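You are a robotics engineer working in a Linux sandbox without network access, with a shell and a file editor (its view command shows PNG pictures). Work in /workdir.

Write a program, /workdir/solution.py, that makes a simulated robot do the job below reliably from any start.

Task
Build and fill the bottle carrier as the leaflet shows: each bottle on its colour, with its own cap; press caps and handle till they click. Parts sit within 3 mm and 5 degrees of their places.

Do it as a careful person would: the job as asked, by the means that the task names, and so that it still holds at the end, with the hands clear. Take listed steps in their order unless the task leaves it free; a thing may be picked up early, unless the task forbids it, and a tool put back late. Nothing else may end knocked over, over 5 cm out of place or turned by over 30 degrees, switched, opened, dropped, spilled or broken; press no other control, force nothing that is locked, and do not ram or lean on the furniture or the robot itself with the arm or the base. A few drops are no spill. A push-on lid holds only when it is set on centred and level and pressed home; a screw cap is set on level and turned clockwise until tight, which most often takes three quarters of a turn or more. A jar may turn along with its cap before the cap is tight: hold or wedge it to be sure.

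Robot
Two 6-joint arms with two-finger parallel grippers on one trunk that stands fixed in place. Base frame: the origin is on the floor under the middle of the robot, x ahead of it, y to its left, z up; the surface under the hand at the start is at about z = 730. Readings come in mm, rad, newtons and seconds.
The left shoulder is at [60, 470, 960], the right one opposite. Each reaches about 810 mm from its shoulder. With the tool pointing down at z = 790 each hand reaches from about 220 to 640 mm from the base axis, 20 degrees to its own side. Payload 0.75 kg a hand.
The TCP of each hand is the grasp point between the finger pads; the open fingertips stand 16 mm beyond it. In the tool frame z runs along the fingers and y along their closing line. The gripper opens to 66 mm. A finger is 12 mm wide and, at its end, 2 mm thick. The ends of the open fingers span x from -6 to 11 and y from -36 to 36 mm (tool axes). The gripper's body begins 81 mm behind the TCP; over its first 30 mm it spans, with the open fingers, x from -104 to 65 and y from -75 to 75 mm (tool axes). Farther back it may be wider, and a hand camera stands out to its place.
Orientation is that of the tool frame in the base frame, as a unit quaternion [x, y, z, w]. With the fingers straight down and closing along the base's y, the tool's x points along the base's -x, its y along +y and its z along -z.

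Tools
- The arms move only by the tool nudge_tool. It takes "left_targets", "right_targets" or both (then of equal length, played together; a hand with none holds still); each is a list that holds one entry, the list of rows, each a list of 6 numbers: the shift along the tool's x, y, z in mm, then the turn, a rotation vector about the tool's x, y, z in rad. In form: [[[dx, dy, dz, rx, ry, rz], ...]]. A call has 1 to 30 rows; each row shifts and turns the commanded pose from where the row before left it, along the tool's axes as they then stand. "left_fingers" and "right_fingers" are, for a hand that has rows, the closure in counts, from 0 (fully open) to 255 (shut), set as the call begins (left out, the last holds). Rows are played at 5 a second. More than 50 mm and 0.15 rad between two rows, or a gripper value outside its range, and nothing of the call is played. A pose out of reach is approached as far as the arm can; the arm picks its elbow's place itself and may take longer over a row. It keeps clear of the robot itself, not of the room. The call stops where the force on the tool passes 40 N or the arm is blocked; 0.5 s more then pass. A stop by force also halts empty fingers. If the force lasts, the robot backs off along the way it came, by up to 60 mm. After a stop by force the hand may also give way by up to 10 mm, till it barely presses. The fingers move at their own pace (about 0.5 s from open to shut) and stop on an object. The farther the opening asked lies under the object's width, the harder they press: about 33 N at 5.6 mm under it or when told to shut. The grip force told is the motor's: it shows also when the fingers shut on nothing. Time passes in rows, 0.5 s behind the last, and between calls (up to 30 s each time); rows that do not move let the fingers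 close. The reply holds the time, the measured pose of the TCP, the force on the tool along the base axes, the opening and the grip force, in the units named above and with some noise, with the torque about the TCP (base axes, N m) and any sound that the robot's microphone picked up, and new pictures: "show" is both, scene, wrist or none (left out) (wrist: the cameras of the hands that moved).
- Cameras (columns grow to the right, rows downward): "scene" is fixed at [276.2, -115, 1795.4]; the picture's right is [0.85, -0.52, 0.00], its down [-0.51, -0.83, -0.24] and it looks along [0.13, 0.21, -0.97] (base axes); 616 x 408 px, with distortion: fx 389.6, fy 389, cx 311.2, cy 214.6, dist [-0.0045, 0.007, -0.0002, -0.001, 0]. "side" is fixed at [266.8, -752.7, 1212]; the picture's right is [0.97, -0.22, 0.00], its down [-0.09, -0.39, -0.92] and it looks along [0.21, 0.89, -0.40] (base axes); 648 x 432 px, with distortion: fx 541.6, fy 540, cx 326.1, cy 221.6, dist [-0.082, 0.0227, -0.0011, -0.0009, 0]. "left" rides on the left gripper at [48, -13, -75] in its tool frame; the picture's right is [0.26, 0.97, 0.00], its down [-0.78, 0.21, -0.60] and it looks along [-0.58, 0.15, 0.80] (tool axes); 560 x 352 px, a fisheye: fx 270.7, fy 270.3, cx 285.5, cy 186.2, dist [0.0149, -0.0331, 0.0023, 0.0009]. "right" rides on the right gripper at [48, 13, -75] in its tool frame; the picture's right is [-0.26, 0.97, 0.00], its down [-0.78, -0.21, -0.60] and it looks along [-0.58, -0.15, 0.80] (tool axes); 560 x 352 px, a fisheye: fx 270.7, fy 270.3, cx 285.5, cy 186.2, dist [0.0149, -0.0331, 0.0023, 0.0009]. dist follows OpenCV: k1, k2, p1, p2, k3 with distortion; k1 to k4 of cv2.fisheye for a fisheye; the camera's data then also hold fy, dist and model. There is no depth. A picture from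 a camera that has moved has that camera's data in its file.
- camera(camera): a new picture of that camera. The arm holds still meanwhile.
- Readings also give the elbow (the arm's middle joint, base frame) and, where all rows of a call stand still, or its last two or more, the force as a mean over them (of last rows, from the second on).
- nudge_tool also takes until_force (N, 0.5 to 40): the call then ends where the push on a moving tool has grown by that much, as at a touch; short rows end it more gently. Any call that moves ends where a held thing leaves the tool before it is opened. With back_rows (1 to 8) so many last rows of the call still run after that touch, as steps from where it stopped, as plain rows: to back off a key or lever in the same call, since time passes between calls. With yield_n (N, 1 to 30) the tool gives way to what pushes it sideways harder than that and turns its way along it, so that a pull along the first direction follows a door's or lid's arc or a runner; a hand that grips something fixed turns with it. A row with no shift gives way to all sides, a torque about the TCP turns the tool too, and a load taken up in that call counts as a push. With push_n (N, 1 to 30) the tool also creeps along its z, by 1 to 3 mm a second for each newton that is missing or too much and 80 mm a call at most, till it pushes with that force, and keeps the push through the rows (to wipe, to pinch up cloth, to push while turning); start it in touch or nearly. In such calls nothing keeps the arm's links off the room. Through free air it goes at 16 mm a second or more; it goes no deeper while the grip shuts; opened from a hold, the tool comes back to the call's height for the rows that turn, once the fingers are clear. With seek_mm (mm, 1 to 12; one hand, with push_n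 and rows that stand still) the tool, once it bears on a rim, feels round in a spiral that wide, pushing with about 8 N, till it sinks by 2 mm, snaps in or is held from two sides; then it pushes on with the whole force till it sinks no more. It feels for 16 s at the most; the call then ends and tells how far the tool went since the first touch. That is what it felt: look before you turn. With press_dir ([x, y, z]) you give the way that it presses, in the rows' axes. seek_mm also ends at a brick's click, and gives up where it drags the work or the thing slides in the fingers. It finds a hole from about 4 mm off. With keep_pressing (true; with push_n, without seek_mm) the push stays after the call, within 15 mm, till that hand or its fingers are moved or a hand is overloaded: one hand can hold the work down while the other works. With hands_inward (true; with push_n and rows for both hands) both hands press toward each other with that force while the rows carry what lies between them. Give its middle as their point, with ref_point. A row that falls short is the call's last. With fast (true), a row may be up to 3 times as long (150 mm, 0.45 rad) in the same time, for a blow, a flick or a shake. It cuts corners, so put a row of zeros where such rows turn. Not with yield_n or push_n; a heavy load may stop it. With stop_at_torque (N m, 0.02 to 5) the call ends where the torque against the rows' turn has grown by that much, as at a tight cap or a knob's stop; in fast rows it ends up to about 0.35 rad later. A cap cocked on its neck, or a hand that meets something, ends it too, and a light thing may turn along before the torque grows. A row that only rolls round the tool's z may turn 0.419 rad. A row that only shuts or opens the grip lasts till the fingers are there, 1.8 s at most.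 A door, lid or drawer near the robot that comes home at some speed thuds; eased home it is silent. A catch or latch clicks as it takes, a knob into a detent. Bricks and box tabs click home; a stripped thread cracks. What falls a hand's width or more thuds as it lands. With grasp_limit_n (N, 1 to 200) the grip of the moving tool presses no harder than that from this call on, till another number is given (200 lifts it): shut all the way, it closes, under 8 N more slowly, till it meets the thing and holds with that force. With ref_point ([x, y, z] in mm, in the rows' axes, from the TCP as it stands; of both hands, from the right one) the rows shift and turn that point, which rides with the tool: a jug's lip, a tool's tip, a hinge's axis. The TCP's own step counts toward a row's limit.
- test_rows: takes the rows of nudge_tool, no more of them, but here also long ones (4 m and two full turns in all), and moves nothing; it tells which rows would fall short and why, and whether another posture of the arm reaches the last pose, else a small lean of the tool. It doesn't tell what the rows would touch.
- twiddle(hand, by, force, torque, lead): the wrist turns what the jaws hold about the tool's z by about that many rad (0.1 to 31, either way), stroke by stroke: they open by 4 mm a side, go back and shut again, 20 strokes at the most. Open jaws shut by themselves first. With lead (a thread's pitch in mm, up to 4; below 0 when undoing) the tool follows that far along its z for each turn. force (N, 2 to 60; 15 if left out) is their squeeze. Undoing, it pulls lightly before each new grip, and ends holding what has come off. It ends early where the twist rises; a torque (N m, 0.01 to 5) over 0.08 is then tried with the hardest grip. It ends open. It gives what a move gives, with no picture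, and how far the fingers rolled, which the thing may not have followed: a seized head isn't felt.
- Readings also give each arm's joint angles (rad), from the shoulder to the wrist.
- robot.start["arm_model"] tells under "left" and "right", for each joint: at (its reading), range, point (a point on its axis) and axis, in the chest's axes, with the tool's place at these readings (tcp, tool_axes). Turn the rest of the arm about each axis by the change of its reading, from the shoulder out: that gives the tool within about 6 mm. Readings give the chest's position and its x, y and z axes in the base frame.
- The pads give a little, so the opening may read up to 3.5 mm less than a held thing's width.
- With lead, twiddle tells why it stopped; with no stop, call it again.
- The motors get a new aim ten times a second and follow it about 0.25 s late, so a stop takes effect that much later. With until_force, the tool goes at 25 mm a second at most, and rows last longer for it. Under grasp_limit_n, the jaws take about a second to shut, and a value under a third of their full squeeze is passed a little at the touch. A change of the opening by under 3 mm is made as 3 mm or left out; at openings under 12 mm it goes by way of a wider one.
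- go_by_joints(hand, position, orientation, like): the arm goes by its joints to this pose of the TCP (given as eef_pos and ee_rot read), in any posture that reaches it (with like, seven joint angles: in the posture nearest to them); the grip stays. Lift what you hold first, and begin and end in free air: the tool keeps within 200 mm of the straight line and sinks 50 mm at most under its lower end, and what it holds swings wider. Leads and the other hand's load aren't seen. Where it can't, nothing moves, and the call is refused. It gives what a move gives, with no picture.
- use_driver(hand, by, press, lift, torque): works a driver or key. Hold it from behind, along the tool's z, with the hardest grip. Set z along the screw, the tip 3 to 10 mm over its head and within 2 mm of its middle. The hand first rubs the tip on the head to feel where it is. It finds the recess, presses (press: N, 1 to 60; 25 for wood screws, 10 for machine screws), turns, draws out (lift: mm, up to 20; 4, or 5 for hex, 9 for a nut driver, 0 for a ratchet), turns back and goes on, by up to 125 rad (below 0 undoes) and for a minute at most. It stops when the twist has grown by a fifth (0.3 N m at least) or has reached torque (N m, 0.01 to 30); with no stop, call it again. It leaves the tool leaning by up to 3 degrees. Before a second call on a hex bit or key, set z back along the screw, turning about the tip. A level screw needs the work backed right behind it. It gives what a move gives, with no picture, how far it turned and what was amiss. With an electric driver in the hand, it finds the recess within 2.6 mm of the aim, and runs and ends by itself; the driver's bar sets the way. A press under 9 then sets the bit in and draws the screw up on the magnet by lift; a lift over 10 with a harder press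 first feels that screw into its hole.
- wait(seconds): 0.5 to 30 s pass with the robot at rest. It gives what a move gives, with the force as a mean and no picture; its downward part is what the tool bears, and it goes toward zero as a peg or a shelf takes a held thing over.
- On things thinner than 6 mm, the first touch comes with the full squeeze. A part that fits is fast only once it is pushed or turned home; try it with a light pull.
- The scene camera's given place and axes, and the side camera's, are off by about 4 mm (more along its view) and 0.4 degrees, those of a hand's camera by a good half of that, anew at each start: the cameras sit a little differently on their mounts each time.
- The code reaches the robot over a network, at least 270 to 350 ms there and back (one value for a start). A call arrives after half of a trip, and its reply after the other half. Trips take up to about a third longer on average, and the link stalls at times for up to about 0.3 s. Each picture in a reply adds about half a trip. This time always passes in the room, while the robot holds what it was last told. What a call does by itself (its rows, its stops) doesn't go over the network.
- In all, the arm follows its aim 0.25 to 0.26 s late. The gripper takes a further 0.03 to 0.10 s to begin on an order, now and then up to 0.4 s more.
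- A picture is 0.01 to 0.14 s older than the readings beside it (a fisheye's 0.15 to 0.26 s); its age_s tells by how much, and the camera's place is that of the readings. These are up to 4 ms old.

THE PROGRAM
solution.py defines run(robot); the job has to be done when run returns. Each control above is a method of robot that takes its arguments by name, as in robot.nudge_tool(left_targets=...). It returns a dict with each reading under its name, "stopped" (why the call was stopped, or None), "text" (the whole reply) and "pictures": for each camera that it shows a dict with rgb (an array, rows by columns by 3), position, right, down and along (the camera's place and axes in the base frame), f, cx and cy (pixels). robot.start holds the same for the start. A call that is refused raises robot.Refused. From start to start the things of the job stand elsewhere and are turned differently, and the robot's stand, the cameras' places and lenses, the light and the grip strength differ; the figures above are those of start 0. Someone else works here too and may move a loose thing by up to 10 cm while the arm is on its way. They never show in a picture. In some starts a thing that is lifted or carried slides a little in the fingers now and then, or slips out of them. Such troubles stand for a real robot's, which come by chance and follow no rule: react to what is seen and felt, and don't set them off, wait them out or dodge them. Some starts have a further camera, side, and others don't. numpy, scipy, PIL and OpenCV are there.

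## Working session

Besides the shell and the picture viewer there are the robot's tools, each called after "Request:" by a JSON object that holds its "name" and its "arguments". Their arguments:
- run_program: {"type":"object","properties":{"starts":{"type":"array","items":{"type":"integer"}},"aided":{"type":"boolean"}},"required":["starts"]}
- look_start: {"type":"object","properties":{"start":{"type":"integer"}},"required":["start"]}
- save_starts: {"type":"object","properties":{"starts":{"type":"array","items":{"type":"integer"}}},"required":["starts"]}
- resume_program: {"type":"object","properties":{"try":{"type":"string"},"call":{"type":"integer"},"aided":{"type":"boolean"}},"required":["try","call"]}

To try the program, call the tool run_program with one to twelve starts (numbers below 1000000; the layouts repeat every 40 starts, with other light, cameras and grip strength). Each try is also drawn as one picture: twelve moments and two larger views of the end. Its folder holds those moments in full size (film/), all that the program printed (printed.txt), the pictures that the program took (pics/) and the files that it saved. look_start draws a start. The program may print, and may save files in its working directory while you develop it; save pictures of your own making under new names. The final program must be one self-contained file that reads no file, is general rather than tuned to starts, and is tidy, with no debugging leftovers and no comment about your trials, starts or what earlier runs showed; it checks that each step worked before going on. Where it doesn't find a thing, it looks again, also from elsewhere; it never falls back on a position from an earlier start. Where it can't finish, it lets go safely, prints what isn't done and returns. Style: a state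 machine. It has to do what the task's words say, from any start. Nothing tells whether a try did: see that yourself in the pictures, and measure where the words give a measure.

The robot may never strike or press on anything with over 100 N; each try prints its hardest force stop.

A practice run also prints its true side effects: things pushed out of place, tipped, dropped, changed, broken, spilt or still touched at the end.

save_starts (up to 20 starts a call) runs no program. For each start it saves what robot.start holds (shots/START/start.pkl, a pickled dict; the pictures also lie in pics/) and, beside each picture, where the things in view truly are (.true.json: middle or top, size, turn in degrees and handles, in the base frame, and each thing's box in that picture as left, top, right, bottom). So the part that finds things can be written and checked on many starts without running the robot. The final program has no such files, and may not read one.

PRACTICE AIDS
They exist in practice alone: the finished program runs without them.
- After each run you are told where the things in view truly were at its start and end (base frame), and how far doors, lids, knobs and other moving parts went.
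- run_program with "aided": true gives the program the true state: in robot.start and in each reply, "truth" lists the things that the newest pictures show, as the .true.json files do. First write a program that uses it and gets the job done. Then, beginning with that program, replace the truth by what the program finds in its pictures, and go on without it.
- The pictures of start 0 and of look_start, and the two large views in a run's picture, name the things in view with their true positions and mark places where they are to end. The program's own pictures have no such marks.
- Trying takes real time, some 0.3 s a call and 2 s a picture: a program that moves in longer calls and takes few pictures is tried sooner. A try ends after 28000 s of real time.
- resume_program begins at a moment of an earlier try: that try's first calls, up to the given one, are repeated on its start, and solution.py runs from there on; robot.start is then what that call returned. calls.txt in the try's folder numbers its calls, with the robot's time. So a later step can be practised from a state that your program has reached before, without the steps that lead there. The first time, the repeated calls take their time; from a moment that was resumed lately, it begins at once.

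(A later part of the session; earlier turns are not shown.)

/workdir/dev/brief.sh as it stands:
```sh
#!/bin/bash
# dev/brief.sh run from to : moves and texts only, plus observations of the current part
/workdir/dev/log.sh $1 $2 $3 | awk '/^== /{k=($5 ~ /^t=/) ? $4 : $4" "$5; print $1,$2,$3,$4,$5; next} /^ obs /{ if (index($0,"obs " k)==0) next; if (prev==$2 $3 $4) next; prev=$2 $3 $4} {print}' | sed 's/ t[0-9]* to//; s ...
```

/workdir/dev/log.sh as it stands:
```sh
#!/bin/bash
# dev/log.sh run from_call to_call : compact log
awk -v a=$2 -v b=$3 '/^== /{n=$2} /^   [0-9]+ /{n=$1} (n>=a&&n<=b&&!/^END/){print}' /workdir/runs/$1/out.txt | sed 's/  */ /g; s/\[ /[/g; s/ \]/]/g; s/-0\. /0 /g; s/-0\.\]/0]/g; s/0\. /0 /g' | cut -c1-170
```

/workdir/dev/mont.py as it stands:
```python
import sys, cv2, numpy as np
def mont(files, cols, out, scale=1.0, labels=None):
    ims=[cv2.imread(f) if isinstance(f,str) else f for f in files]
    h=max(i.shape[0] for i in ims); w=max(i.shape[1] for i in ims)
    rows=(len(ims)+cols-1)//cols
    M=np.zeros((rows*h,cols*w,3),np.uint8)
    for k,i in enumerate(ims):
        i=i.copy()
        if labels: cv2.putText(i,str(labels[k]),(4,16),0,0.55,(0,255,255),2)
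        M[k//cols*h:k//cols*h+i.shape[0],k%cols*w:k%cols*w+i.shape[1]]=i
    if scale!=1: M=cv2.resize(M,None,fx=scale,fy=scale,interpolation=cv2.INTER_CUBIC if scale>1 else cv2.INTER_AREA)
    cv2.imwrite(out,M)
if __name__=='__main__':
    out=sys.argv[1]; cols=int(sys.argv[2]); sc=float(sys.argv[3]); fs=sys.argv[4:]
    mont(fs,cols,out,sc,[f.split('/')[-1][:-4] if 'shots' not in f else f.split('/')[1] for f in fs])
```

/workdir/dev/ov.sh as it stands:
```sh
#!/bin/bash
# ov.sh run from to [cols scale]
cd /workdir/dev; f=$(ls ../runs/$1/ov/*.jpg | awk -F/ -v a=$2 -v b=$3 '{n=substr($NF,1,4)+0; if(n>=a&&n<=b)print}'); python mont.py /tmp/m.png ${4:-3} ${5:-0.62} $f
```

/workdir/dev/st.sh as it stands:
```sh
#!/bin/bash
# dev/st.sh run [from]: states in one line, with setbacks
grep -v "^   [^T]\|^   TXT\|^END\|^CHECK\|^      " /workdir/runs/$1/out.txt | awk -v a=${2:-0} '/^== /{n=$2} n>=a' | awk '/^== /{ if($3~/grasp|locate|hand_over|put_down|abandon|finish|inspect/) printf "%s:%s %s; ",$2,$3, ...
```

```bash
cd /workdir; cat src/i_job.py
```

```text
# ---------------------------------------------------------------------------------------------------- the job

class Job(Planner):
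    """The state machine. Each state is a method that returns the name of the next.

    To begin:       wake, orient, survey, draw (as often as needed), calibrate, choose
    For each part:  choose, grasp, [hand_over], carry, insert, [centre], release, check, [press, check], choose
    To end:         choose, inspect, choose, finish, report
    On a setback:   recover, [put_down], locate, [check], choose; or abandon, finish, report
    """

    MOST_SETBACKS, MOST_ATTEMPTS, MOST_PULLS = 25, 7, 6

    def __init__(self, robot):
        super().__init__(robot, self.hear)
        self.leaflet = [self.boards[:1], self.boards[1:3], self.boards[3:], self.bottles, self.caps, [self.handle]]
        self.part = None
        self.pulls = self.setbacks = 0
        self.inspected = False
        self.state = "wake"

    def run(self):
        while self.state:
            self.step()

    def step(self):
        """Runs one state. Whatever goes wrong in it, the hands are got out of it safely."""
        try:
            self.state = getattr(self, self.state)()
        except Exception as setback:
            print(f"{self.state}: {setback}")
            self.setbacks += 1
            ending = {"abandon": "finish", "finish": "report", "report": None}
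            self.state = ending.get(self.state, "recover" if self.setbacks < self.MOST_SETBACKS else "abandon")

    def hear(self, text):
        """Notes whether the part in work has clicked home or popped off again."""
        sounds = re.findall(r"\b(snap|click|pop)", text)
        if sounds and self.part and self.part.clicks:
            self.part.done = self.part.clicked = sounds[-1] != "pop"

    # ------------------------------------------------------------------------------------------ getting ready

    def wake(self):
        """Learns where each camera sits on its hand, from the fingers in its picture."""
        for arm in self.arms:
            arm.anchor()
            arm.move(arm.raised(arm.pose(), 1000))
            arm.park()
            arm.fingers(Arm.OPEN)
            self.belief.observe(arm.hand, [arm.view()])
        return "orient"

    def orient(self):
        """Finds the carrier and calibrates both arms on it."""
        stations = [(self.left, (500, 50), -35, 65, 380), (self.left, (560, 150), -20, 60, 330),
                    (self.right, (500, -30), 45, 65, 350), (self.right, (380, 50), 60, 70, 350)]
        for arm, target, *way in stations:
            arm.fellow.park()
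            if arm.watch(np.array([*target, TABLE + 20]), *way) and self.search_carrier(arm.view()):
                self.circle_carrier(arm, 300)
                self.circle_carrier(arm.fellow, 300)
                return "survey"
        raise Setback("the carrier is not to be found")

    def survey(self):
        """Finds both trays and all parts, from as many stations as that takes."""
        right = [(490, -240, 25, 78, 420), (500, -220, 0, 65, 350), (480, -320, 0, 75, 400), (520, -140, 30, 65, 380)]
        left = [(540, 330, 0, 70, 400), (480, 270, -25, 70, 400), (380, 330, 0, 88, 400), (380, 200, -50, 80, 380),
                (420, 480, 20, 80, 350), (600, 330, -30, 55, 280), (280, 330, -60, 80, 350), (600, 240, 10, 55, 300)]
        for arm, stations, things in ((self.right, right, [self.kit]), (self.left, left, self.bottles + self.caps)):
            arm.fellow.park()
            for number, (x, y, *way) in enumerate(stations):
                if number < 2 or not all(thing.known for thing in things):
                    if arm.watch(np.array([x, y, TABLE + 20]), *way):
                        self.take_stock(arm.view())
        return "draw"

    def draw(self):
        """Draws the carrier in by one of its walls, in as many goes as the arms need."""
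        carrier, path = self.carrier, self.plan_slide()
        distance, angle = gap(carrier.pose(), path[-1])
        if distance < 18 and angle < 8:
            return "calibrate"
        self.pulls += 1
        if self.pulls > self.MOST_PULLS:
            print("draw: the carrier cannot be drawn in any farther")
            return "calibrate"
        arm, hold, path = self.plan_pull(path)
        arm.fellow.park()
        arm.fingers(40)
        if self.close_in(arm, carrier, hold, STIR) and gap(carrier.pose(), path[0])[0] <= 12:
            arm.fingers(0)
            if arm.grips(WALL):
                carrier.attach(arm.hand)
                for stretch in np.array_split(path[1:], -(-len(path) // 13)):
                    arm.move(*shift(z=1) @ stretch @ inv(carrier.local), step=20, free=False)
                carrier.attach(None)
            carrier.reset(None, upright(carrier.pose(), TABLE), spread(5, 0.1, 0.05, 3))
            arm.fingers(30)
        arm.back_off(70)
        self.find_carrier(arm)
        return "draw"

    def calibrate(self):
        """Calibrates both arms where they are going to work."""
        for arm in self.arms:
            self.circle_carrier(arm, 210)
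        return "choose"

    # ------------------------------------------------------------------------------------------ putting parts in

    def choose(self):
        """Picks the next part in the order of the leaflet, and among equals one that the fingers have room for."""
        steps = [[part for part in step if not (part.done or part.given_up)] for step in self.leaflet]
        waiting = next((step for step in steps if step), [])
        if waiting in ([], [self.handle]) and not self.inspected:
            return "inspect"
        if not waiting:
            return "finish"
        if not all(part.known for part in waiting):
            self.part = next(part for part in waiting if not part.known)
            return "locate"
        if isinstance(waiting[0], Bottle):
            waiting.sort(key=lambda part: (not part.standing(), -norm(part.pose()[:3, 3] - self.left.shoulder)))
        rooms = {}
        for part in sorted(waiting, key=lambda part: not part.fallen):
            rooms[part] = self.plan_grasp(part)
            if rooms[part] < 0 and part.fallen:
                rooms[part] = self.plan_pick(part)
            if rooms[part] > (0.5 if part.fallen else 2.5):
                break
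        self.part = part = max(rooms, key=rooms.get)
        part.attempts += 1
        if rooms[part] >= 0 and part.attempts <= self.MOST_ATTEMPTS:
            return "grasp"
        if isinstance(part, Bottle) and part.standing():
            part.given_up = True
            return "choose"
        if part.attempts > self.MOST_ATTEMPTS:
            return "abandon"
        raise Setback(f"there is no room to take the {part.name}")

    def grasp(self):
        """Takes the part and lifts it. A bottle that already stands in its cell is only shifted, and a part that
        can be had only by a thin end is only brought nearer."""
        part, arm = self.part, self.part.arm
        self.inspected = False
        if arm.side * arm.fellow.pose()[1, 3] > 0:
            arm.fellow.park()
        arm.claim([part.pose() @ part.hold])
        standing = isinstance(part, Bottle) and part.standing() and not part.passing
        if standing:
            self.take_post(part)
        arm.anchor()
        arm.fingers(part.opening())
        if not self.close_in(arm, part, part.hold, part.stir):
            raise Setback(f"the {part.name} is not as it was seen")
        arm.fingers(0)
        if not arm.grips(part.width):
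            raise Setback(f"the fingers missed the {part.name}")
        part.lay, part.mishaps = shift(*-part.pose()[:3, 3]) @ part.pose(), 0
        part.taken()
        if standing:
            self.track(part, self.look(*self.arms, skip=[part]), spread(0.3), scales=(1, 8))
            arm.move(part.tool_at(np.eye(4)), free=False)
            return "centre"
        arm.move(shift(z=part.lift) @ arm.pose(), step=20)
        return "put_down" if part.width < part.girth else "hand_over" if part.passing else "carry"

    def hand_over(self):
        """Passes the part to the other hand, which takes it the way it has to go in."""
        part, giver, taker = self.part, self.part.arm, self.part.arm.fellow
        if not self.track(part, self.look(giver, skip=[part]), part.slide, giver.pads()):
            raise Setback(f"the {part.name} is not seen in the fingers")
        taker.park()
        hold, goal = self.offer(part)
        self.track(part, self.look(giver, skip=[part]), part.slide / 2, giver.pads())
        giver.hand.loosen(spread(2.5, 2.5, 0.5, 0.5))
        taker.anchor()
        taker.fingers(part.girth + part.play)
        if not self.close_in(taker, part, hold, part.shake / 2):
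            raise Setback(f"the {part.name} is not as it was seen")
        taker.fingers(0)
        if not taker.grips(part.girth):
            raise Setback(f"the fingers missed the {part.name}")
        giver.fingers(part.opening())
        part.arm, part.hold, part.goal, part.lay = taker, hold, goal, np.eye(4)
        part.width, part.passing = part.girth, False
        part.taken()
        giver.retreat(80)
        giver.park()
        return "carry"

    def carry(self):
        """Takes the part to just over its seat, finding with both cameras how it sits in the fingers."""
        part, arm = self.part, self.part.arm
        arm.claim([part.tool_at(pose) for pose in (*part.looks(), np.eye(4))])
        for number, pose in enumerate(part.looks()):
            if number == 0:
                arm.travel(arm.raised(part.tool_at(pose), 0))
                self.take_post(part)
                arm.anchor()
            else:
                arm.move(part.tool_at(pose))
            views = self.look(*self.arms, skip=[part, part.home, self.carrier])
            if self.track(self.carrier, views, STIR / 4, enough=0.65) == 0:
                arm.back_off(60)
                self.find_carrier(arm.fellow)
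                raise Setback("the carrier was not where it had been")
            if part.home is not self.carrier:
                self.track(part.home, views, spread(0.5), scales=(1,) if number else (1, 3))
            if not self.track(part, views, part.slide / (3 if number else 1), arm.pads()):
                raise Setback(f"the {part.name} is not seen in the fingers")
        if isinstance(part, Bottle):
            part.local = shift(*arm.bias) @ part.local
        return "insert"

    def insert(self):
        """Lowers the part in short steps, till it is down or bears on something. One that strays from its line or
        stops before it is safely in is raised for another go."""
        def halted():
            return arm.miss()[2] >= 2.2

        part, arm = self.part, self.part.arm
        first, *way = part.way_in()
        foot = part.local[:3, 3]
        arm.settle(part.tool_at(first), 0.8, foot)
        for pose in way:
            for push in part.pushes:
                above_rim = part.height() > part.rim
                if above_rim and not push:
                    arm.steer(foot)
                arm.drive(part.tool_at(pose), push=push)
                at_rim = above_rim and (part.height() < part.rim + 2 or halted())
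                if at_rim and norm(arm.miss(foot)[:2]) > part.capture + 0.4 * part.strays:
                    part.strays += 1
                    arm.move(part.tool_at(part.looks()[-1]))
                    return "insert"
                if not halted() or part.height() < part.rest:
                    break
            if halted() and arm.force > 7 or part.height() < part.rest:
                break
        if part.height() > part.inside and part.mishaps < 3:
            part.mishaps += 1
            arm.move(part.tool_at(part.looks()[-1]))
            return "carry"
        if isinstance(part, Bottle) and part.height() < part.inside:
            return "centre"
        if push:
            arm.unload()
        return "release"

    def centre(self):
        """Slides a bottle on the floor of its cell to the middle of its dot."""
        part, arm, push = self.part, self.part.arm, 0
        for attempt in range(8):
            *aside, height = part.error()[:3, 3]
            if norm(aside) < 0.6 + 0.12 * attempt and height < 1.2 + 0.15 * attempt:
                break
            push += 2 if height > 1.2 and push < 8 else 0
            arm.steer(part.local[:3, 3])
            arm.drive(part.tool_at(np.eye(4)), push=push)
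        return "release"

    def release(self):
        """Lets the part go. Where a bottle then stands tells how far the cameras misjudge one in the fingers."""
        part, arm = self.part, self.part.arm
        expected = part.error()[:2, 3]
        part.let_go()
        arm.fingers(part.ajar())
        arm.back_off(60)
        self.review(part)
        if isinstance(part, Bottle) and part.standing() and part.attempts == 1:
            surprise = (inv(arm.pose()) @ self.carrier.pose())[:3, :2] @ (part.error()[:2, 3] - expected)
            arm.bias += np.clip(surprise, -1.5, 1.5) * [0.6, 0.3, 0]
        return "check"

    def check(self):
        """A part is done when it has clicked or, if it has no click, when it is seen in its seat."""
        part = self.part
        part.done = part.clicked if part.clicks else part.seated()
        if not part.done and part.entered() and part.presses < 2 * part.attempts:
            return "press"
        if isinstance(part, Cap):
            part.home.done = part.home.seated()
        return "choose"

    def press(self):
        """Presses on the middle of the part, harder and harder till it clicks. Of a part that has no click, the
        fingertips tell how far it has gone down."""
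        part, arm = self.part, self.part.arm
        part.presses += 1
        arm.fingers(part.pressing_width)
        aim = self.plan_press(part)
        arm.travel(shift(z=25) @ aim)
        arm.settle(shift(z=7) @ aim, 1)
        for push in range(0, 56 if part.clicks else 20, 4):
            arm.drive(shift(z=-1) @ aim, push=push)
            aim[2, 3] = min(aim[2, 3], arm.pose()[2, 3])
            if part.clicked or arm.force > 32:
                break
        arm.unload()
        if part.clicked:
            part.reset(part.home, part.goal, part.shake / 10)
        elif part.clicks:
            part.loosen(part.shake / 2)
        else:
            sunk = apply(part.pose(), (0, 0, part.top)) - apply(arm.pose(), FINGERTIPS)
            part.local = shift(z=-sunk[2]) @ part.local
            part.let_go()
        arm.back_off(55)
        self.review(part)
        return "check"

    def inspect(self):
        """Looks at the filled carrier from both sides, and has what is off its place put right."""
        target = apply(self.carrier.pose(), (0, 0, 70))
        for bottle in self.bottles:
            bottle.loosen(bottle.shake / 2)
        for arm in self.arms:
            if arm.peer(target, 0, 60, 230):
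                view = arm.view()
                self.track(self.carrier, [view], STIR / 2)
                for bottle in self.bottles:
                    self.track(bottle, [view], bottle.shake / 5, scales=(1,))
        for bottle in self.bottles:
            bottle.done = bottle.seated()
        self.inspected = True
        return "choose"

    # ------------------------------------------------------------------------------------------ setbacks

    def recover(self):
        """Gets the hands out of what went wrong, and goes on with the part if it is still in the fingers."""
        part = self.part
        if part and part.held():
            arm = part.arm
            if part.clicked:
                return "release"
            if part.passing and arm.fellow.cramped():
                arm.fellow.fingers(Arm.OPEN)
                arm.fellow.retreat(70)
            if arm.grips(part.width):
                part.mishaps += 1
                if not part.passing:
                    arm.back_off(np.clip(part.lift - part.height(), 0, part.lift))
                return "put_down" if part.mishaps > 2 else "hand_over" if part.passing else "carry"
            part.parent, part.local, part.fallen = None, None, True
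            arm.back_off(70)
        elif part and part.parent is part.home:
            part.fallen = True
        if self.carrier.parent:
            self.carrier.attach(None)
        for arm in self.arms:
            if arm.cramped():
                arm.fingers(min(Arm.OPEN, arm.width + 12))
                arm.back_off(70)
        return "orient" if part is None else "choose" if part.clicked else "locate"

    def locate(self):
        """Looks for a part that is not where it should be, first round that place and then everywhere. One that has
        fallen may have upset others."""
        part = self.part
        places = [part.middle()[:2]] if part.known else [part.arm.pose()[:2, 3]] if part.arm else []
        places += [(500, 300), (330, 20), (500, -250), (330, 450), (580, -20), (330, -400)]
        for place, swing in product(places, (0, 50, -50)):
            target = np.array([*place, TABLE + 20])
            if not (views := self.look_over(part, target, swing, 330)):
                continue
            for view in views:
                self.take_stock(view)
            shown = [view for view in views if part.known and self.belief.exposure(part, view) > 0.4]
            there = shown and (self.track(part, shown, STIR / 4, scales=(1,)) or 0) > 0.7 * part.fallen
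            if there or self.rummage(part, views, target, 240):
                for other in self.parts:
                    if part.fallen and other.known and not other.done and any(self.missing(other, v) for v in views):
                        self.rummage(other, views, other.middle(), 140)
                if there or self.examine(part):
                    if not part.entered():
                        return "choose"
                    part.let_go()
                    return "check"
        return "abandon"

    def put_down(self):
        """Sets the part in the fingers down on the table, to take it afresh."""
        part, arm = self.part, self.part.arm
        spot = self.plan_rest(part)
        arm.travel(shift(z=40) @ spot)
        arm.settle(shift(z=5) @ spot, 3)
        arm.drive(shift(z=-1) @ spot, push=2)
        part.attach(None)
        part.loosen(part.shake)
        part.fallen = True
        arm.fingers(part.opening())
        arm.back_off(70)
        return "locate"

    # ------------------------------------------------------------------------------------------ the end

    def abandon(self):
        """Gives the job up, with nothing left in the fingers."""
        if self.part and self.part.held() and self.part.arm.grips(self.part.width):
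            self.put_down()
        return "finish"

    def finish(self):
        """Takes the hands clear. The first may have had to wait for the second."""
        for arm in (*self.arms, self.left):
            arm.park()
        return "report"

    def report(self):
        missing = [part.name for part in self.parts if not part.done]
        print("Not done: " + ", ".join(missing) if missing else "The carrier is built and filled.")


def run(robot):
    Job(robot).run()
```

```bash
cd /workdir; cat src/e_parts.py src/g_scene.py
```

```text
# ---------------------------------------------------------------------------------------------------- parts

def ranked(holds, cost=0.0):
    """Holds in the order of preference, each with its cost."""
    return [(cost + 0.1 * rank, hold) for rank, hold in enumerate(holds)]


class Part(Body):
    """A thing to be put in. Its seat is a pose on its home, and its looks and its way in are relative to the seat.
    On that way it may bear on something from the height rim on, is safely in below inside, and is down below rest.

    Holds are the poses of a hand in which the part can be put in. Rests are the ways it may lie after a fall, each
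    with its headings, and picks are the holds, each with its width, in which it is then picked up for the other hand.
    """

    turns = leans = (0,)
    clicks = False
    pushes, rest, capture = (0, 4, 8), 1.0, np.inf
    lift, entry = 40.0, 80.0
    stir, shake = spread(2, 0.3, 0.6, 1), spread(1.5, 1.5, 2, 1)
    slide = np.array([1.5, 0.5, 1.5, *np.radians([1.5, 3, 1])])

    def __init__(self, belief, name, shape, home, seat):
        super().__init__(belief, name, shape)
        self.home, self.seat, self.width = home, seat, self.girth
        self.arm = self.hold = self.goal = self.lay = None
        self.done = self.given_up = self.clicked = self.passing = self.fallen = False
        self.attempts = self.mishaps = self.presses = self.strays = 0

    def ajar(self):
        return min(Arm.OPEN, self.width + 12)

    def opening(self):
        return self.ajar() if self.parent is self.home else min(Arm.OPEN, self.width + self.play)

    def held(self):
        return self.arm is not None and self.parent is self.arm.hand

    def taken(self):
        """Has the belief leave the part in the fingers that have just shut on it."""
        self.attach(self.arm.hand)
        self.loosen(self.shake / 2, self.arm.pads())

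    def place(self):
        return self.home.pose() @ self.goal

    def tool_at(self, pose):
        """The pose of the hand that has the part at this pose relative to its seat."""
        return self.place() @ pose @ inv(self.local)

    def error(self):
        """The part's pose relative to its seat, in the nearest of the turns that look alike."""
        error = inv(self.home.pose() @ self.seat) @ self.pose()
        return error @ turn("z", min(self.turns, key=lambda angle: abs(wrap(heading(error[:3, 0]) + angle))))

    def height(self):
        return self.error()[2, 3]

    def seated(self):
        error = self.error()
        *aside, above = apply(error, (0, 0, 0.6 * self.top)) - [0, 0, 0.6 * self.top]
        return norm(aside) < 2.8 and abs(above) < 2 and gap(error, np.eye(4))[1] < 5

    def entered(self):
        """Whether the part is so far in that a push would bring it home."""
        error = self.error()
        return norm(error[:2, 3]) < 4.5 and error[2, 3] < self.inside and gap(error, np.eye(4))[1] < 8

    def cocked(self):
        """The poses on its home in which the part may stick when it has not gone in."""
        return []

    def let_go(self):
        """Has the belief leave the part where it comes to rest when the fingers open."""
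        self.attach(self.home)
        self.loosen(self.shake)


class Board(Part):
    """A divider or the plate. One lower corner goes in first and draws the carrier into line for the other.
    Its spans are where the fingers take it from edge to edge when it lies flat."""

    turns = (0, 180)
    play, pressing_width = 23.0, 0.0
    rim, drop = WALL_TOP - FLOOR, 16.0
    rests = [(turn("y", pitch) @ turn("x", lean), range(0, 360, 10))
             for pitch, lean in ((0, 90), (0, 60), (0, 120), (0, 28), (0, 152), (0, 0), (30, 90), (-30, 90), (90, 0))]

    def __init__(self, belief, name, shape, home, seat):
        self.half, self.girth, self.top = shape.skin.max(0) * [1, 2, 1]
        self.inside, self.leans = self.rim - self.drop, np.degrees([-0.5, 0.5]) * self.drop / self.half
        super().__init__(belief, name, shape, home, seat)
        self.picks = [(shift(x, 0, z) @ turn("x", 90) @ fingertips((0, 0, 0), yaw + flip, tilt, 2.2 - abs(tilt) / 12),
                       width) for x, z, yaw, width in self.spans for flip in (0, 180) for tilt in (0, 15, -15, 30, -30)]
        self.picks += [(fingertips((side * (self.half - 14), 0, z), yaw, tilt), self.girth)
                       for side, z, yaw, tilt in product((-1, 1), (14, self.top - 14), (0, 180), range(0, 360, 30))
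                       if (z == 14) == (90 <= tilt <= 270)]

    def leaning(self, offset, height, drop):
        """The board with its leading corner at this height, shifted that way and so much below the other."""
        lean = turn("y", np.degrees(np.arcsin(drop / 2 / self.half)))
        return shift(self.half + offset, 0, height) @ lean @ shift(-self.half)

    def looks(self):
        return [self.leaning(-2.5, self.top + 12, self.drop), self.leaning(-2.5, self.rim + 9, self.drop)]

    def way_in(self):
        drop, caught = self.drop, self.rim - self.drop / 2
        steps = ((-2.5, self.rim + 4, drop), (-2.5, caught, drop), (1.5, caught, drop), (1.5, caught - 1, drop / 2),
                 (1.4, caught - 4, 0), (1, caught - 11, 0), (0.6, caught / 3, 0), (0.6, 0.5, 0))
        return [self.leaning(*step) for step in steps]

    def cocked(self):
        """With one corner in, the lower edge lies on the rim at one end and the side leans on it at the other."""
        depths = self.rim * np.array([0.4, 0.7, 0.9, 0.99])
        sines = np.sin(np.arcsin(depths / self.half) / 2)
        poses = map(self.leaning, -2 * self.half * sines ** 2, self.rim - depths, 2 * self.half * sines)
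        return [self.goal @ turn("z", angle) @ pose @ turn("z", -angle) for pose in poses for angle in (0, 180)]

    def let_go(self):
        if self.entered() and self.height() < 4:
            self.reset(self.home, self.goal, spread(0.8, 1, 1, 0.5))
        else:
            super().let_go()


class LongDivider(Board):
    """In the tray the handle stands close by it, so it is taken near one end, with the hand leaning away."""

    holds = ranked(fingertips((x, 0, 38), 180, tilt) for x, tilt in ((62, 48), (66, 52), (68, 58), (10, 0), (10, 15)))
    spans = [(x, 30, 0, 60) for x in (0, -12, 12, -55, 55, -76, 76)]

    def __init__(self, belief, carrier):
        super().__init__(belief, "long divider", board_shape(186, 5, 60, GROOVES, (53, 31)), carrier, shift(z=FLOOR))


class ShortDivider(Board):
    holds = ranked(fingertips((22, 0, 38), yaw, tilt) for tilt in (0, 10, 20, 30) for yaw in (180, 0))
    spans = [(x, 30, 0, 60) for x in (-24, 24)]

    def __init__(self, belief, carrier, groove):
        super().__init__(belief, "short divider", board_shape(126, 5, 60, (0,), (5, 29)), carrier,
                         shift(groove, 0, FLOOR) @ turn("z", 90))


class Plate(Board):
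    """The plate finds its slot by sliding down the wall, with the leading corner turned against it."""

    rim, drop = 25.0, 10.0
    holds = ranked(fingertips((0, 0, 44), yaw, tilt) for tilt in (0, 10, 20, 30) for yaw in (180, 0))
    spans = [(0, 17, 90, 50)]

    def __init__(self, belief, carrier):
        super().__init__(belief, "name plate", plate_shape(), carrier, shift(0, -74.5, 12))

    @property
    def turns(self):
        return (0, 180) if self.fallen else (0,)

    def looks(self):
        return [shift(y=-3.5 * self.goal[1, 1]) @ pose for pose in super().looks()]

    def way_in(self):
        side, way = self.goal[1, 1], super().way_in()
        skew = shift(self.half - self.mishaps, side * self.mishaps) @ turn("z", 4 * side) @ shift(-self.half)
        return [shift(y=1.5 * side) @ pose for pose in (*skew @ way[:2], *way[2:])]


class Round(Part):
    turns = tuple(range(0, 360, 15))
    stir = spread(2)

    def loosen(self, doubt, axes=None):
        """A turn about the part's own axis makes no difference."""
        super().loosen(doubt, axes)
        spin = self.span.stop - 1
        self.belief.cov[spin] = self.belief.cov[:, spin] = 0

    def error(self):
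        error = inv(self.home.pose() @ self.seat) @ self.pose()
        return error @ turn("z", -heading(error[:3, 0]))


class Bottle(Round):
    girth, play = 50.0, 12.0
    lift, entry = 110.0, 80.0
    pushes, rim, inside = (0, 3), 3.0, 8.0
    shake = spread(1)
    holds = ranked(fingertips((0, 0, height), 0, tilt) for height in (59, 67) for tilt in (0, 8, 14, 18, 22, 26, 30))
    rests = [(np.eye(4), (0,)), *((turn("y", lean), range(0, 360, 15)) for lean in (90, 60, 30))]
    picks = [(fingertips((0, 0, height), 0, side * tilt, 8), 50.0)
             for height, tilt, side in product((32, 18), (90, 75, 105, 60, 120, 135), (1, -1))]

    def __init__(self, belief, colour, carrier):
        super().__init__(belief, colour + " bottle", bottle_shape(colour), carrier, shift(*DOTS[colour], FLOOR))

    def pieces(self):
        return self.load()

    def seated(self):
        """A bottle without its cap has to be nearer to its place, since capping shifts it."""
        slack = (1.4 if len(self.load()) == 1 else 2.2) + 0.2 * self.attempts
        return self.standing() and norm(self.error()[:2, 3]) < min(slack, 3)

    def standing(self):
        error = self.error()
        return norm(error[:2, 3]) < 9 and abs(error[2, 3]) < 3 and slant(error) < 4

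    def entered(self):
        return False

    def let_go(self):
        self.attach(self.home)
        if abs(self.height()) < 5:
            self.reset(self.home, upright(self.local, FLOOR), self.shake)
        else:
            self.loosen(spread(2, 2, 3))

    def looks(self):
        return [shift(z=75), shift(z=25)]

    def way_in(self):
        return [shift(z=z) for z in (7, 3, 0)]


class Cap(Round):
    girth, play, pressing_width = 2 * CAP_RADIUS, 17.4, 16.0
    clicks = True
    top, entry, rim, inside, rest, capture = CAP_TOP, 45.0, 9.0, 7.5, 5.5, 2.0
    shake = spread(1.2, 1.2, 0.6)
    slide = np.array([1.5, 0.5, 1.5, *np.radians([0.4, 0.7, 0.4])])
    holds = (ranked(fingertips((0, 0, 3.5 + tilt / 10), 0, tilt) for tilt in (0, 6, 12, 18, 24, 30))
             + ranked((fingertips((0, 0, 9 + tilt / 10), 0, tilt) for tilt in (0, 6, 12, 18)), 3.4))
    rests = [(np.eye(4), (0,)), (turn("y", 30), range(0, 360, 45)), (turn("y", 90), range(0, 180, 20))]
    picks = [(fingertips((0, 0, CAP_TOP / 2), 0, tilt, 4), 2 * CAP_RADIUS)
             for tilt in (165, -165, 150, -150, 180, 135, -135, 120, -120, 105, -105, 90, -90, 75, -75)]

    def __init__(self, belief, colour, bottle):
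        super().__init__(belief, colour + " cap", cap_shape(colour), bottle, shift(z=96.5))

    def let_go(self):
        if norm(self.error()[:2, 3]) < 8 and self.height() < self.inside:
            bottle = self.home
            bottle.reset(bottle.home, bottle.local @ shift(*self.error()[:2, 3] / 2), bottle.shake)
            self.reset(bottle, shift(z=1) @ self.seat, spread(0.25, 1, 0.8))
        else:
            super().let_go()

    def mistaken(self, view):
        """Whether the picture shows the cap the other way up than believed, which is then put right. Both ends have
        the same outline, but the top is evenly lit and the hollow is not."""
        sight = unit(apply(inv(self.pose()), view.camera.pose()[:3, 3]) - [0, 0, CAP_TOP / 2])
        end = CAP_TOP * (sight[2] > 0)
        face = apply(self.pose(), np.vstack([circle((0, 0, end), radius, radius + 3) for radius in (3, 7, 10, 13)]))
        pixels = view.pixels(face[self.belief.visible(view, face, self, solid=False)])
        if abs(sight[2]) < 0.6 or len(pixels) < 25:
            return False
        shades, ramp = sample(view.hsv[..., 2], pixels[None])[0], np.c_[pixels, np.ones(len(pixels))]
        hollow = (shades - ramp @ np.linalg.lstsq(ramp, shades)[0]).std() > 0.06 * shades.mean()
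        if hollow != (sight[2] > 0):
            return False
        self.reset(self.parent, self.local @ shift(z=CAP_TOP) @ turn("x", 180), self.shake)
        return True

    def looks(self):
        return [shift(*(-28 * self.hold[:2, 0]), 45), shift(z=22)]

    def way_in(self):
        return [shift(z=z) for z in (17, 13.5, 10.5, 7.5, 4.5, 2)]


class Handle(Part):
    turns = (0, 180)
    girth, play, pressing_width = 18.8, 31.2, 40.0
    clicks = True
    lift, entry, rim, inside, rest, capture = 45.0, 60.0, 23.5, 22.0, 2.0, 3.0
    top = HANDLE_HEIGHT + 9
    shake = spread(1.5, 1.5, 1.5, 1)
    holds = ranked(shift(z=HANDLE_HEIGHT) @ turn("x", side * tilt) @ pointing((0, 0, 3), 0)
                   for tilt in (0, 12, 20, 26, 32, 38) for side in (-1, 1))
    rests = [(turn("x", lean), range(0, 360, 8)) for lean in (88, 68, 108, 45, 0)]
    picks = [(shift(x, 0, HANDLE_HEIGHT) @ turn("x", roll) @ fingertips((0, 0, 0), yaw, tilt, 6 - abs(tilt) / 12), 18.8)
             for tilt, roll, x, yaw in product((0, 20, -20), (90, 105, 75, 60), (-38, 38), (0, 180))]
    picks += [(shift(x, 0, z) @ turn("x", 90) @ fingertips((0, 0, 0), yaw, tilt, 3 - abs(tilt) / 12), 7.4)
              for tilt, z, x, yaw in product((0, 25, -25), (105, 70), (-SOCKET_X, SOCKET_X), (90, -90))]

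    def __init__(self, belief, carrier):
        super().__init__(belief, "handle", handle_shape(), carrier, shift(z=24.3))

    def looks(self):
        return [shift(z=56), shift(z=38)]

    def way_in(self):
        return [shift(z=z) for z in (32, 27, 23, 18, 12, 6, 1)]


# ---------------------------------------------------------------------------------------------------- the scene

STIR = spread(2.0, 0.0, 0.0, 1.0)  # how far a thing on the table may have shifted unnoticed


class Scene:
    """The arms and the things of the job, and the ways to find and follow them in pictures."""

    def __init__(self, robot, hear):
        self.belief = belief = Belief()
        self.left, self.right = self.arms = [Arm(robot, belief, name, hear) for name in ("left", "right")]
        self.left.fellow, self.right.fellow = self.right, self.left
        self.room = Body(belief, "room", room_shape(), local=np.eye(4))
        self.carrier = carrier = Body(belief, "carrier", carrier_shape())
        self.kit = Body(belief, "blue tray", kit_shape())
        self.tray = Body(belief, "white tray", tray_shape((-128, 128), (-116.5, 116.5)))
        self.boards = [LongDivider(belief, carrier), *(ShortDivider(belief, carrier, x) for x in GROOVES),
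                       Plate(belief, carrier)]
        self.bottles = [Bottle(belief, colour, carrier) for colour in COLOURS]
        self.caps = [Cap(belief, colour, bottle) for colour, bottle in zip(COLOURS, self.bottles)]
        self.handle = Handle(belief, carrier)
        self.parts = [*self.boards, *self.bottles, *self.caps, self.handle]

    def look(self, *arms, skip=()):
        """Takes pictures, and fits the nearest things in them to keep the arms calibrated."""
        views = [arm.view() for arm in arms]
        for view in views:
            eye = view.camera.pose()[:3, 3]
            near = [body for body in (self.carrier, *self.parts) if body.known and body not in skip
                    and body.parent not in self.bottles and self.belief.exposure(body, view) > 0.3]
            near.sort(key=lambda body: norm(apply(body.pose(), body.shape.skin) - eye, axis=1).min())
            for body in near[:4]:
                self.belief.observe(body, [view], 0.7)
        return views

    def look_over(self, part, target, swing, distance):
        """Pictures of a place where the part may be, from both sides as far as the arms reach."""
        near, far = sorted(self.arms, key=lambda arm: norm(target - arm.shoulder))
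        arms = [near] if near.peer(target, swing, 60, distance) else []
        if any(far.watch(target, heading(target - far.shoulder), 50, distance + extra) for extra in (40, 160)):
            arms.append(far)
        return self.look(*arms, skip=[part])

    def track(self, body, views, doubt, axes=None, scales=(1, 3, 8), enough=0.8):
        """Fits the body near its believed pose, allowing it more and more of a move. Returns how well it fits: 0 if
        it is not there, None if it is out of view. A faint fit counts only if more leeway does not shift it."""
        before, merits, places, fits = self.belief.save(), [], [], []
        for number, scale in enumerate(scales):
            body.loosen(scale * doubt, axes)
            if (quality := self.belief.observe(body, views, 0)) is not None:
                merits.append(quality - 0.06 * number)
                places.append(body.middle())
                fits.append(self.belief.save())
            self.belief.restore(before)
            if quality is None or merits[-1] > enough:
                break
        if not fits:
            return None
        steady = len(fits) > 1 and norm(places[0] - places[-1]) < 1
        if max(merits) < (0.4 if steady else 0.55):
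            return 0
        self.belief.restore(fits[np.argmax(merits)])
        return max(merits)

    def missing(self, body, view):
        """Fits the body to the picture, and tells whether it is unknown or plainly not where it was."""
        if not body.known:
            return True
        shown = self.belief.exposure(body, view)
        return shown > 0.3 and not self.track(body, [view], STIR / 8, scales=(1, 12)) and shown > 0.55

    def floor_at(self, point):
        """The height of the tray's floor or the table under a point."""
        for tray in (self.kit, self.tray):
            if tray.known and tray.shape.distance(apply(inv(tray.pose()), [(*point[:2], TABLE + 2)]))[0] < 0:
                return TABLE + TRAY_FLOOR
        return TABLE

    def overlap(self, part):
        """How deep the part would reach into other things than the trays."""
        skip = *part.load(), self.kit, self.tray, self.room
        return -self.belief.clearance([(part.shape, np.eye(4))], [part.pose()], skip)[0]

    def search(self, body, view, poses, least=0.75):
        """Looks all over a picture for a body that stands upright."""
        def fit(pose):
            round_part = isinstance(body, Round)
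            if round_part and self.tray.known:
                pose = upright(pose, self.floor_at(pose[:3, 3]))
            self.belief.discover(body, view, pose, spread(60, 0.3, 0.05, 0 if round_part else 20))
            quality = self.belief.observe(body, [view], least) or 0
            shown = self.belief.exposure(body, view) > (0.55 if body is not self.carrier else 0.4)
            return quality if quality > least and shown and not (round_part and self.overlap(body) > 4) else 0

        with body.ignored():
            poses = Clues(view, body).by_colour(poses)
        return self.belief.best_of(poses, fit)

    def search_carrier(self, view):
        return self.search(self.carrier, view, grid((220, 720), (-220, 300), 10, [TABLE], range(0, 360, 10)))

    def search_kit(self, view):
        """Looks for the blue tray. Its clips then tell where to look for the boards and the handle."""
        if self.search(self.kit, view, grid((380, 720), (-460, -40), 10, [TABLE], range(-130, -45, 5)), 0.8):
            for part, clip in zip((*self.boards, self.handle), KIT_CLIPS):
                part.reset(self.kit, shift(*clip, TRAY_FLOOR), spread(1, 0.3, 0.4 if part is self.handle else 1, 0.7))
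            self.handle.loosen(np.radians([0, 0, 0, 2.7, 0, 0]), self.handle.pose())

    def search_tray(self, view):
        """Looks for the white tray round the bottles."""
        x, y, _ = np.transpose([bottle.pose()[:3, 3] for bottle in self.bottles])
        self.tray.reset(None, shift(np.sort(x)[-2] - 93, np.median(y), TABLE), spread(9, 0, 0, 3))
        if self.belief.exposure(self.tray, view) < 0.4 or (self.belief.observe(self.tray, [view], 0.75) or 0) < 0.75:
            self.tray.local = None

    def take_stock(self, view):
        """Refines what is known with this picture and looks in it for what is not, or is not where it was."""
        if self.missing(self.carrier, view):
            self.search_carrier(view)
        if not self.kit.known:
            self.search_kit(view)
        for body in (*self.boards, self.handle, self.tray):
            self.missing(body, view)
        for bottle in sorted(self.bottles, key=lambda bottle: not bottle.known):
            if not bottle.done and self.missing(bottle, view):
                self.search(bottle, view, grid((220, 740), (60, 640), 6, [TABLE + TRAY_FLOOR]), 0.7)
        if not self.tray.known and all(bottle.known for bottle in self.bottles):
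            self.search_tray(view)
        for cap in self.caps:
            if self.tray.known and not cap.done and self.missing(cap, view):
                self.search(cap, view, grid((200, 720), (0, 640), 4, [TABLE + 3]))

    def rummage(self, part, views, place, reach):
        """Looks for a part that may lie in any way within reach of a place."""
        def fit(pose):
            self.belief.discover(part, views[0], pose, spread(8, 8, 5, 5))
            self.belief.observe(part, views)
            part.loosen(part.shake, shift(*part.middle()))
            quality = self.belief.observe(part, views) or 0
            return (quality - 0.65) * search.evidence() ** 0.5 if quality > 0.7 else 0

        with part.ignored():
            search = Rummage(views, part)
            poses = search.likeliest(place, reach)
        found = self.belief.best_of(poses, fit)
        part.fallen |= found
        return found

    def examine(self, part):
        """Whether a part that was found from afar also shows from near by: first afresh, then from other sides."""
        target, found = part.middle(), False
        for swing in (0, 55, -55):
            if not (views := self.look_over(part, target, swing, 160 + part.shape.bounds()[1])):
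                continue
            if not found:
                found = self.rummage(part, views, target, 40)
            elif (self.track(part, views, part.shake) or 0) > 0.7:
                return True
        part.local = None
        return False

    def find_carrier(self, first):
        """Finds the carrier again after it has moved, with this arm's camera or else with the other's."""
        for arm in (first, first.fellow):
            if arm.peer(self.carrier.pose()[:3, 3], 0, 62, 260):
                view = arm.view()
                if self.track(self.carrier, [view], STIR) or self.search_carrier(view):
                    return
        raise Setback("the carrier is not to be found")

    def circle_carrier(self, arm, distance):
        """Lets the arm see the carrier in several postures, which settles the offsets of its joints."""
        target = self.carrier.pose()[:3, 3] + [0, 0, 20]
        for swing, elevation in ((0, 50), (55, 65), (-55, 65)):
            if arm.peer(target, swing, elevation, distance):
                view = arm.view()
                arm.linkage.doubt_more()
                self.belief.observe(arm.hand, [view])
                self.track(self.carrier, [view], STIR / 4, scales=(1, 10, 30))

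    def close_in(self, arm, body, hold, doubt):
        """Brings the open fingers round the body, looking on the way. False if it is not as it was believed to be."""
        aloft = body.parent is arm.fellow.hand
        for distance in (75, 22):
            grasp = body.pose() @ hold
            stop = short_of(grasp, distance, aloft)
            if distance == 75:
                arm.travel(arm.raised(stop, 0))
            else:
                arm.move(stop)
            views = self.look(arm, skip=[body])
            if not self.track(body, views, doubt) or gap(body.pose() @ hold, grasp)[0] > 15:
                return False
            if distance == 75 and body in self.caps and body.fallen and body.mistaken(*views):
                return False
        if aloft:
            arm.meet(body.pose() @ hold)
        else:
            arm.settle(body.pose() @ hold, 1.2)
        return True

    def review(self, part):
        """Looks with both cameras how the part and what bears it stand now."""
        def fit(pose):
            part.reset(part.home, pose, part.shake)
            quality = self.belief.observe(part, views) or 0
            return quality if quality > max(0.7, nearby + 0.1) else 0

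        views = self.look(*self.arms, skip=[part, part.home, self.carrier])
        self.track(self.carrier, views, STIR / 2)
        if part.home is not self.carrier:
            self.track(part.home, views, spread(0.5), scales=(1, 3))
        if not part.clicked:
            nearby = self.track(part, views, part.shake / 10, scales=(1, 10, 30, 80), enough=0.6) or 0
            if not (self.belief.best_of(part.cocked(), fit) or nearby):
                raise Setback(f"the {part.name} is not where it was left")
```

```bash
cd /workdir; dev/st.sh 040_start20 480; dev/brief.sh 040_start20 495 530 170
```

```text
499:grasp yel; <grasp: the yellow cap is not as it was seen> 504:locate yel; 510:grasp yel; <grasp: the fingers missed the yellow cap> 526:locate yel; 529:grasp yel; <grasp: the yellow cap is not as it was seen> 533:locate yel; 536:grasp yel; <grasp: the yellow cap is not as it was seen> 540:locate yel; 543:grasp yel; <grasp: the yellow cap is not as it was seen> 547:locate yel; 550:grasp yel; <grasp: the yellow cap is not as it was seen> 554:locate yel; 557:grasp yel; <grasp: the yellow cap is not as it was seen> 561:locate yel; 564:abandon yel; 564:finish yel; <Not done: yellow cap, green cap, blue cap, purple cap, handle> 
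 495 l [279 25 866] err [-0.1 -0.4 0.1] 0.3d F [-2 2 16] 12
 496 l [279 25 866] err [0.1 -0.8 -0.1] 0.3d F [-1 2 10] 
 497 l [279 24 921] err [-0.1 0.4 0.4] 0.3d F [0 -1 -3] 
 obs yellow bottle 0498l q=0.86 [-0.1 0 0 0 0 0]
 obs blue bottle 0498l q=0.93 [0 0 0 0 0 0]
 obs purple bottle 0498l q=0.88 [0 0 0 0 0 0]
 obs green bottle 0498l q=0.92 [0 0 0 0 0 0]
 obs green bottle 0499r q=0.76 [0 0 0 0 0 0]
 obs red bottle 0499r q=0.94 [0 0 0 0 0 0]
 obs blue bottle 0499r q=0.80 [0 0 0 0 0 0]
 obs name plate 0499r q=0.87 [0 0 0 0 0 0]
 obs carrier 0498l+0499r q=0.93 [-0.3 0.1 0 0 0 0]
 obs orange bottle 0498l+0499r q=0.89 [0.1 0.2 0 0 0 0]
== 499 check orange cap
CHECK orange cap True True [0 0 0 0 0 0] [-0.6 -0.8 0]
== 499 choose orange cap
== 499 grasp yellow cap
 501 l fingers 54 w 51.8 F 0.1
 503 l [635 679 826] err [2.8 -0.1 1.7] 0.4d F [-3 -2 2] 
 obs yellow cap 0504l q=0.55 [-0.6 1 0 0 0 0]
grasp: the yellow cap is not as it was seen
== 504 recover yellow cap
== 504 locate yellow cap
 505 r [300 -330 1000] err [0.8 0 0.4] 0.5d F [4 2 1] 
 506 l [530 642 972] err [-1.5 0.1 0.1] 0.2d F [5 2 1] 
 507 l fingers 0 w 65.9 F 0.1
 obs yellow cap 0508l q=0.47 [-0.2 -0.3 0 0 0 0]
 509 l [586 569 972] err [0.3 0.7 1.2] 0.3d F [-7 -1 -2] 
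 obs yellow cap 0510l q=0.44 [-0.5 0.3 0 0 0 0]
== 510 choose yellow cap
== 510 grasp yellow cap
 512 l fingers 54 w 51.8 F 0.1
 513 l [623 665 826] err [-2.9 -0.8 -3.2] 0.8d F [-5 -2 0] 
 obs yellow cap 0514l q=0.76 [3.9 -6.4 0 0 0 0]
 515 l [632 661 774] err [1.2 -0.5 1.8] 0.2d F [-6 -2 1] 
 obs yellow cap 0516l q=0.57 [-2 -0.1 0 0 0 0]
 517 l [632 661 752] err [4 0.9 4.9] 0.8d F [-8 -2 5] 
 518 l [632 661 752] err [2 0.4 4.2] 0.5d F [-2 -1 6] 
 519 l [632 661 752] err [2.2 0.4 3.9] 0.7d F [1 -1 7] 
 520 l [632 661 752] err [1.6 0.5 3.4] 0.8d F [-2 0 9] 
 521 l [632 661 752] err [1.7 0.6 3.2] 0.7d F [0 0 10] 
 522 l [632 661 752] err [1.5 0.5 2.9] 1.1d F [3 0 11] 
 523 l [632 661 752] err [1.3 0.5 2.6] 1.1d F [5 0 14] 
 524 l fingers 254 w 7.9 F 12.2
grasp: the fingers missed the yellow cap
== 524 recover yellow cap
 525 l fingers 177 w 20.2 F 0.5
 526 l [631 666 825] err [-2.2 -0.4 -2] 0.5d F [2 0 -3] 
== 526 locate yellow cap
 527 l [526 638 972] err [0 0.4 -1.5] 0.4d F [6 2 0] 
 528 l fingers 0 w 65.9 F 0.1
 obs yellow cap 0529l q=0.71 [-0.3 -0.1 0 0 0 0]
== 529 choose yellow cap
== 529 grasp yellow cap
```

```bash
cd /workdir; grep -n "yellow cap" runs/040_start20/out.txt | head -60; dev/ov.sh 040_start20 504 516 3 1.0
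```

```text
75:      obs yellow cap 0031l q=1.00 [ 1.   1.2 -0.  -0.  -0.  -0. ]
76:      obs yellow cap 0031l q=1.00 [-0.7  0.2 -0.   0.  -0.  -0. ]
77:      obs yellow cap 0031l q=0.83 [ 4.2 -0.1  0.  -0.  -0.  -0. ]
95:      obs yellow cap 0033l q=0.94 [ 0.1  0.  -0.1 -0.  -0.  -0. ]
109:      obs yellow cap 0035l q=0.98 [ 0. -0. -0.  0. -0.  0.]
118:      obs yellow cap 0038l q=0.65 REJ 
123:      obs yellow cap 0040l q=0.79 [-0.  -0.1  0.1  0.  -0.   0. ]
510:      obs yellow cap 0213r q=0.27 [ 0.2 -0.   0.   0.  -0.   0. ]
511:      obs yellow cap 0213r q=0.31 [ 1.4  0.8  0.   0.  -0.   0. ]
512:      obs yellow cap 0213r q=0.77 [28.2 45.   0.   0.   0.   0. ]
513:      obs yellow cap 0213r q=1.00 [-26.2 -50.5  -0.    0.    0.    0. ]
514:      obs yellow cap 0213r q=0.71 REJ 
532:      obs yellow cap 0213r q=0.68 [-0.1  1.1 -0.  -0.   0.   0. ]
533:      obs yellow cap 0213r q=0.75 [ 0.7  1.   0.  -0.   0.   0. ]
708:      obs yellow cap 0280l q=0.33 REJ 
712:      obs yellow cap 0282l q=0.61 REJ 
764:      obs yellow cap 0307l q=0.46 REJ 
767:      obs yellow cap 0309l q=0.40 REJ 
826:      obs yellow cap 0333l q=0.36 REJ 
892:      obs yellow cap 0363l q=0.40 REJ 
896:      obs yellow cap 0365l q=0.46 REJ 
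952:      obs yellow cap 0389l q=0.57 REJ 
955:      obs yellow cap 0391l q=0.45 REJ 
1084:      obs yellow cap 0446r q=0.59 [ 0.3  0.3 -0.  -0.   0.  -0. ]
1085:      obs yellow cap 0446r q=0.59 [-0.6  0.7 -0.  -0.   0.   0. ]
1129:      obs yellow cap 0446r q=0.61 [ 0.2  0.2 -0.  -0.   0.   0. ]
1130:      obs yellow cap 0446r q=0.62 [-0.5  0.5 -0.  -0.   0.  -0. ]
1280:== 499 grasp yellow cap t=976 real=1255 cpu=110
1283:      obs yellow cap 0504l q=0.55 [-0.6  1.  -0.   0.  -0.  -0. ]
1284:      obs yellow cap 0504l q=0.70 [-12.3 -16.7   0.2  -0.   -0.   -0. ]
1285:      obs yellow cap 0504l q=0.49 [33.2 25.7 -0.  -0.  -0.  -0. ]
1286:grasp: the yellow cap is not as it was seen
1287:== 504 recover yellow cap t=989 real=1265 cpu=111
1288:== 504 locate yellow cap t=989 real=1265 cpu=111
1292:      obs yellow cap 0508l q=0.47 [-0.2 -0.3  0.   0.  -0.  -0. ]
1293:      obs yellow cap 0508l q=0.56 [-7.4 -9.  -0.  -0.  -0.   0. ]
1294:      obs yellow cap 0508l q=0.61 REJ 
1295:      obs yellow cap 0508l q=0.45 REJ 
1296:      obs yellow cap 0508l q=0.44 REJ 
1297:      obs yellow cap 0508l q=0.47 [-0.3 -0.5  0.   0.   0.  -0. ]
1298:      obs yellow cap 0508l q=0.64 [-1.   5.1 18.2 -4.7 -0.6 -0.4]
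1299:      obs yellow cap 0508l q=0.50 [ 0.6  0.  -0.4 -1.7  0.3  0. ]
1300:      obs yellow cap 0508l q=0.48 [ -0.    1.  -12.9  -0.5  -3.7  -0. ]
1301:      obs yellow cap 0508l q=0.51 [-1.1  2.8 11.3 -3.4 -1.1 -0.1]
1302:      obs yellow cap 0508l q=0.50 [ 0.5  4.6  6.  -1.  -0.5  0. ]
1303:      obs yellow cap 0508l q=0.47 [-1.3 -1.2 -3.   0.5 -0.6 -0. ]
1304:      obs yellow cap 0508l q=0.62 [ 0.7  1.4 -9.4 -4.3 -3.3  0. ]
1305:      obs yellow cap 0508l q=0.58 [ 0.7  6.4 14.1 -4.3 -1.9 -0. ]
1306:      obs yellow cap 0508l q=0.59 [ 0.2  0.6 -1.7 -2.3  0.7  0. ]
1307:      obs yellow cap 0508l q=0.58 [-5.1  3.4 21.4 -3.1 -5.4 -0.1]
1308:      obs yellow cap 0508l q=0.56 [-0.1  0.  -1.3 -1.7 -1.2 -0. ]
1309:      obs yellow cap 0508l q=0.51 [-10.6  -3.3   7.9  -7.2   5.8   0.1]
1310:      obs yellow cap 0508l q=0.52 [-0.5 -0.   1.3 -1.2  1.2  0. ]
1311:      obs yellow cap 0508l q=0.46 [-6.9  1.3 18.  -5.8  6.1 -0.1]
1312:      obs yellow cap 0508l q=0.49 [-0.3 -0.1  0.9 -0.8  0.4 -0.1]
1313:      obs yellow cap 0508l q=0.58 [-5.3 -0.6 19.1  0.  -5.8  0. ]
1314:      obs yellow cap 0508l q=0.56 [ 0.1 -0.1 -0.3 -0.5 -2.1  0. ]
1315:      obs yellow cap 0508l q=0.54 [-7.5 -9.3  1.7 -9.7  0.5 -0.1]
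1316:      obs yellow cap 0508l q=0.53 [-0.3 -0.2  0.5 -1.   0.6  0. ]
1317:      obs yellow cap 0508l q=0.64 [-9.6  5.5 -3.7 -5.   5.4  0. ]
```

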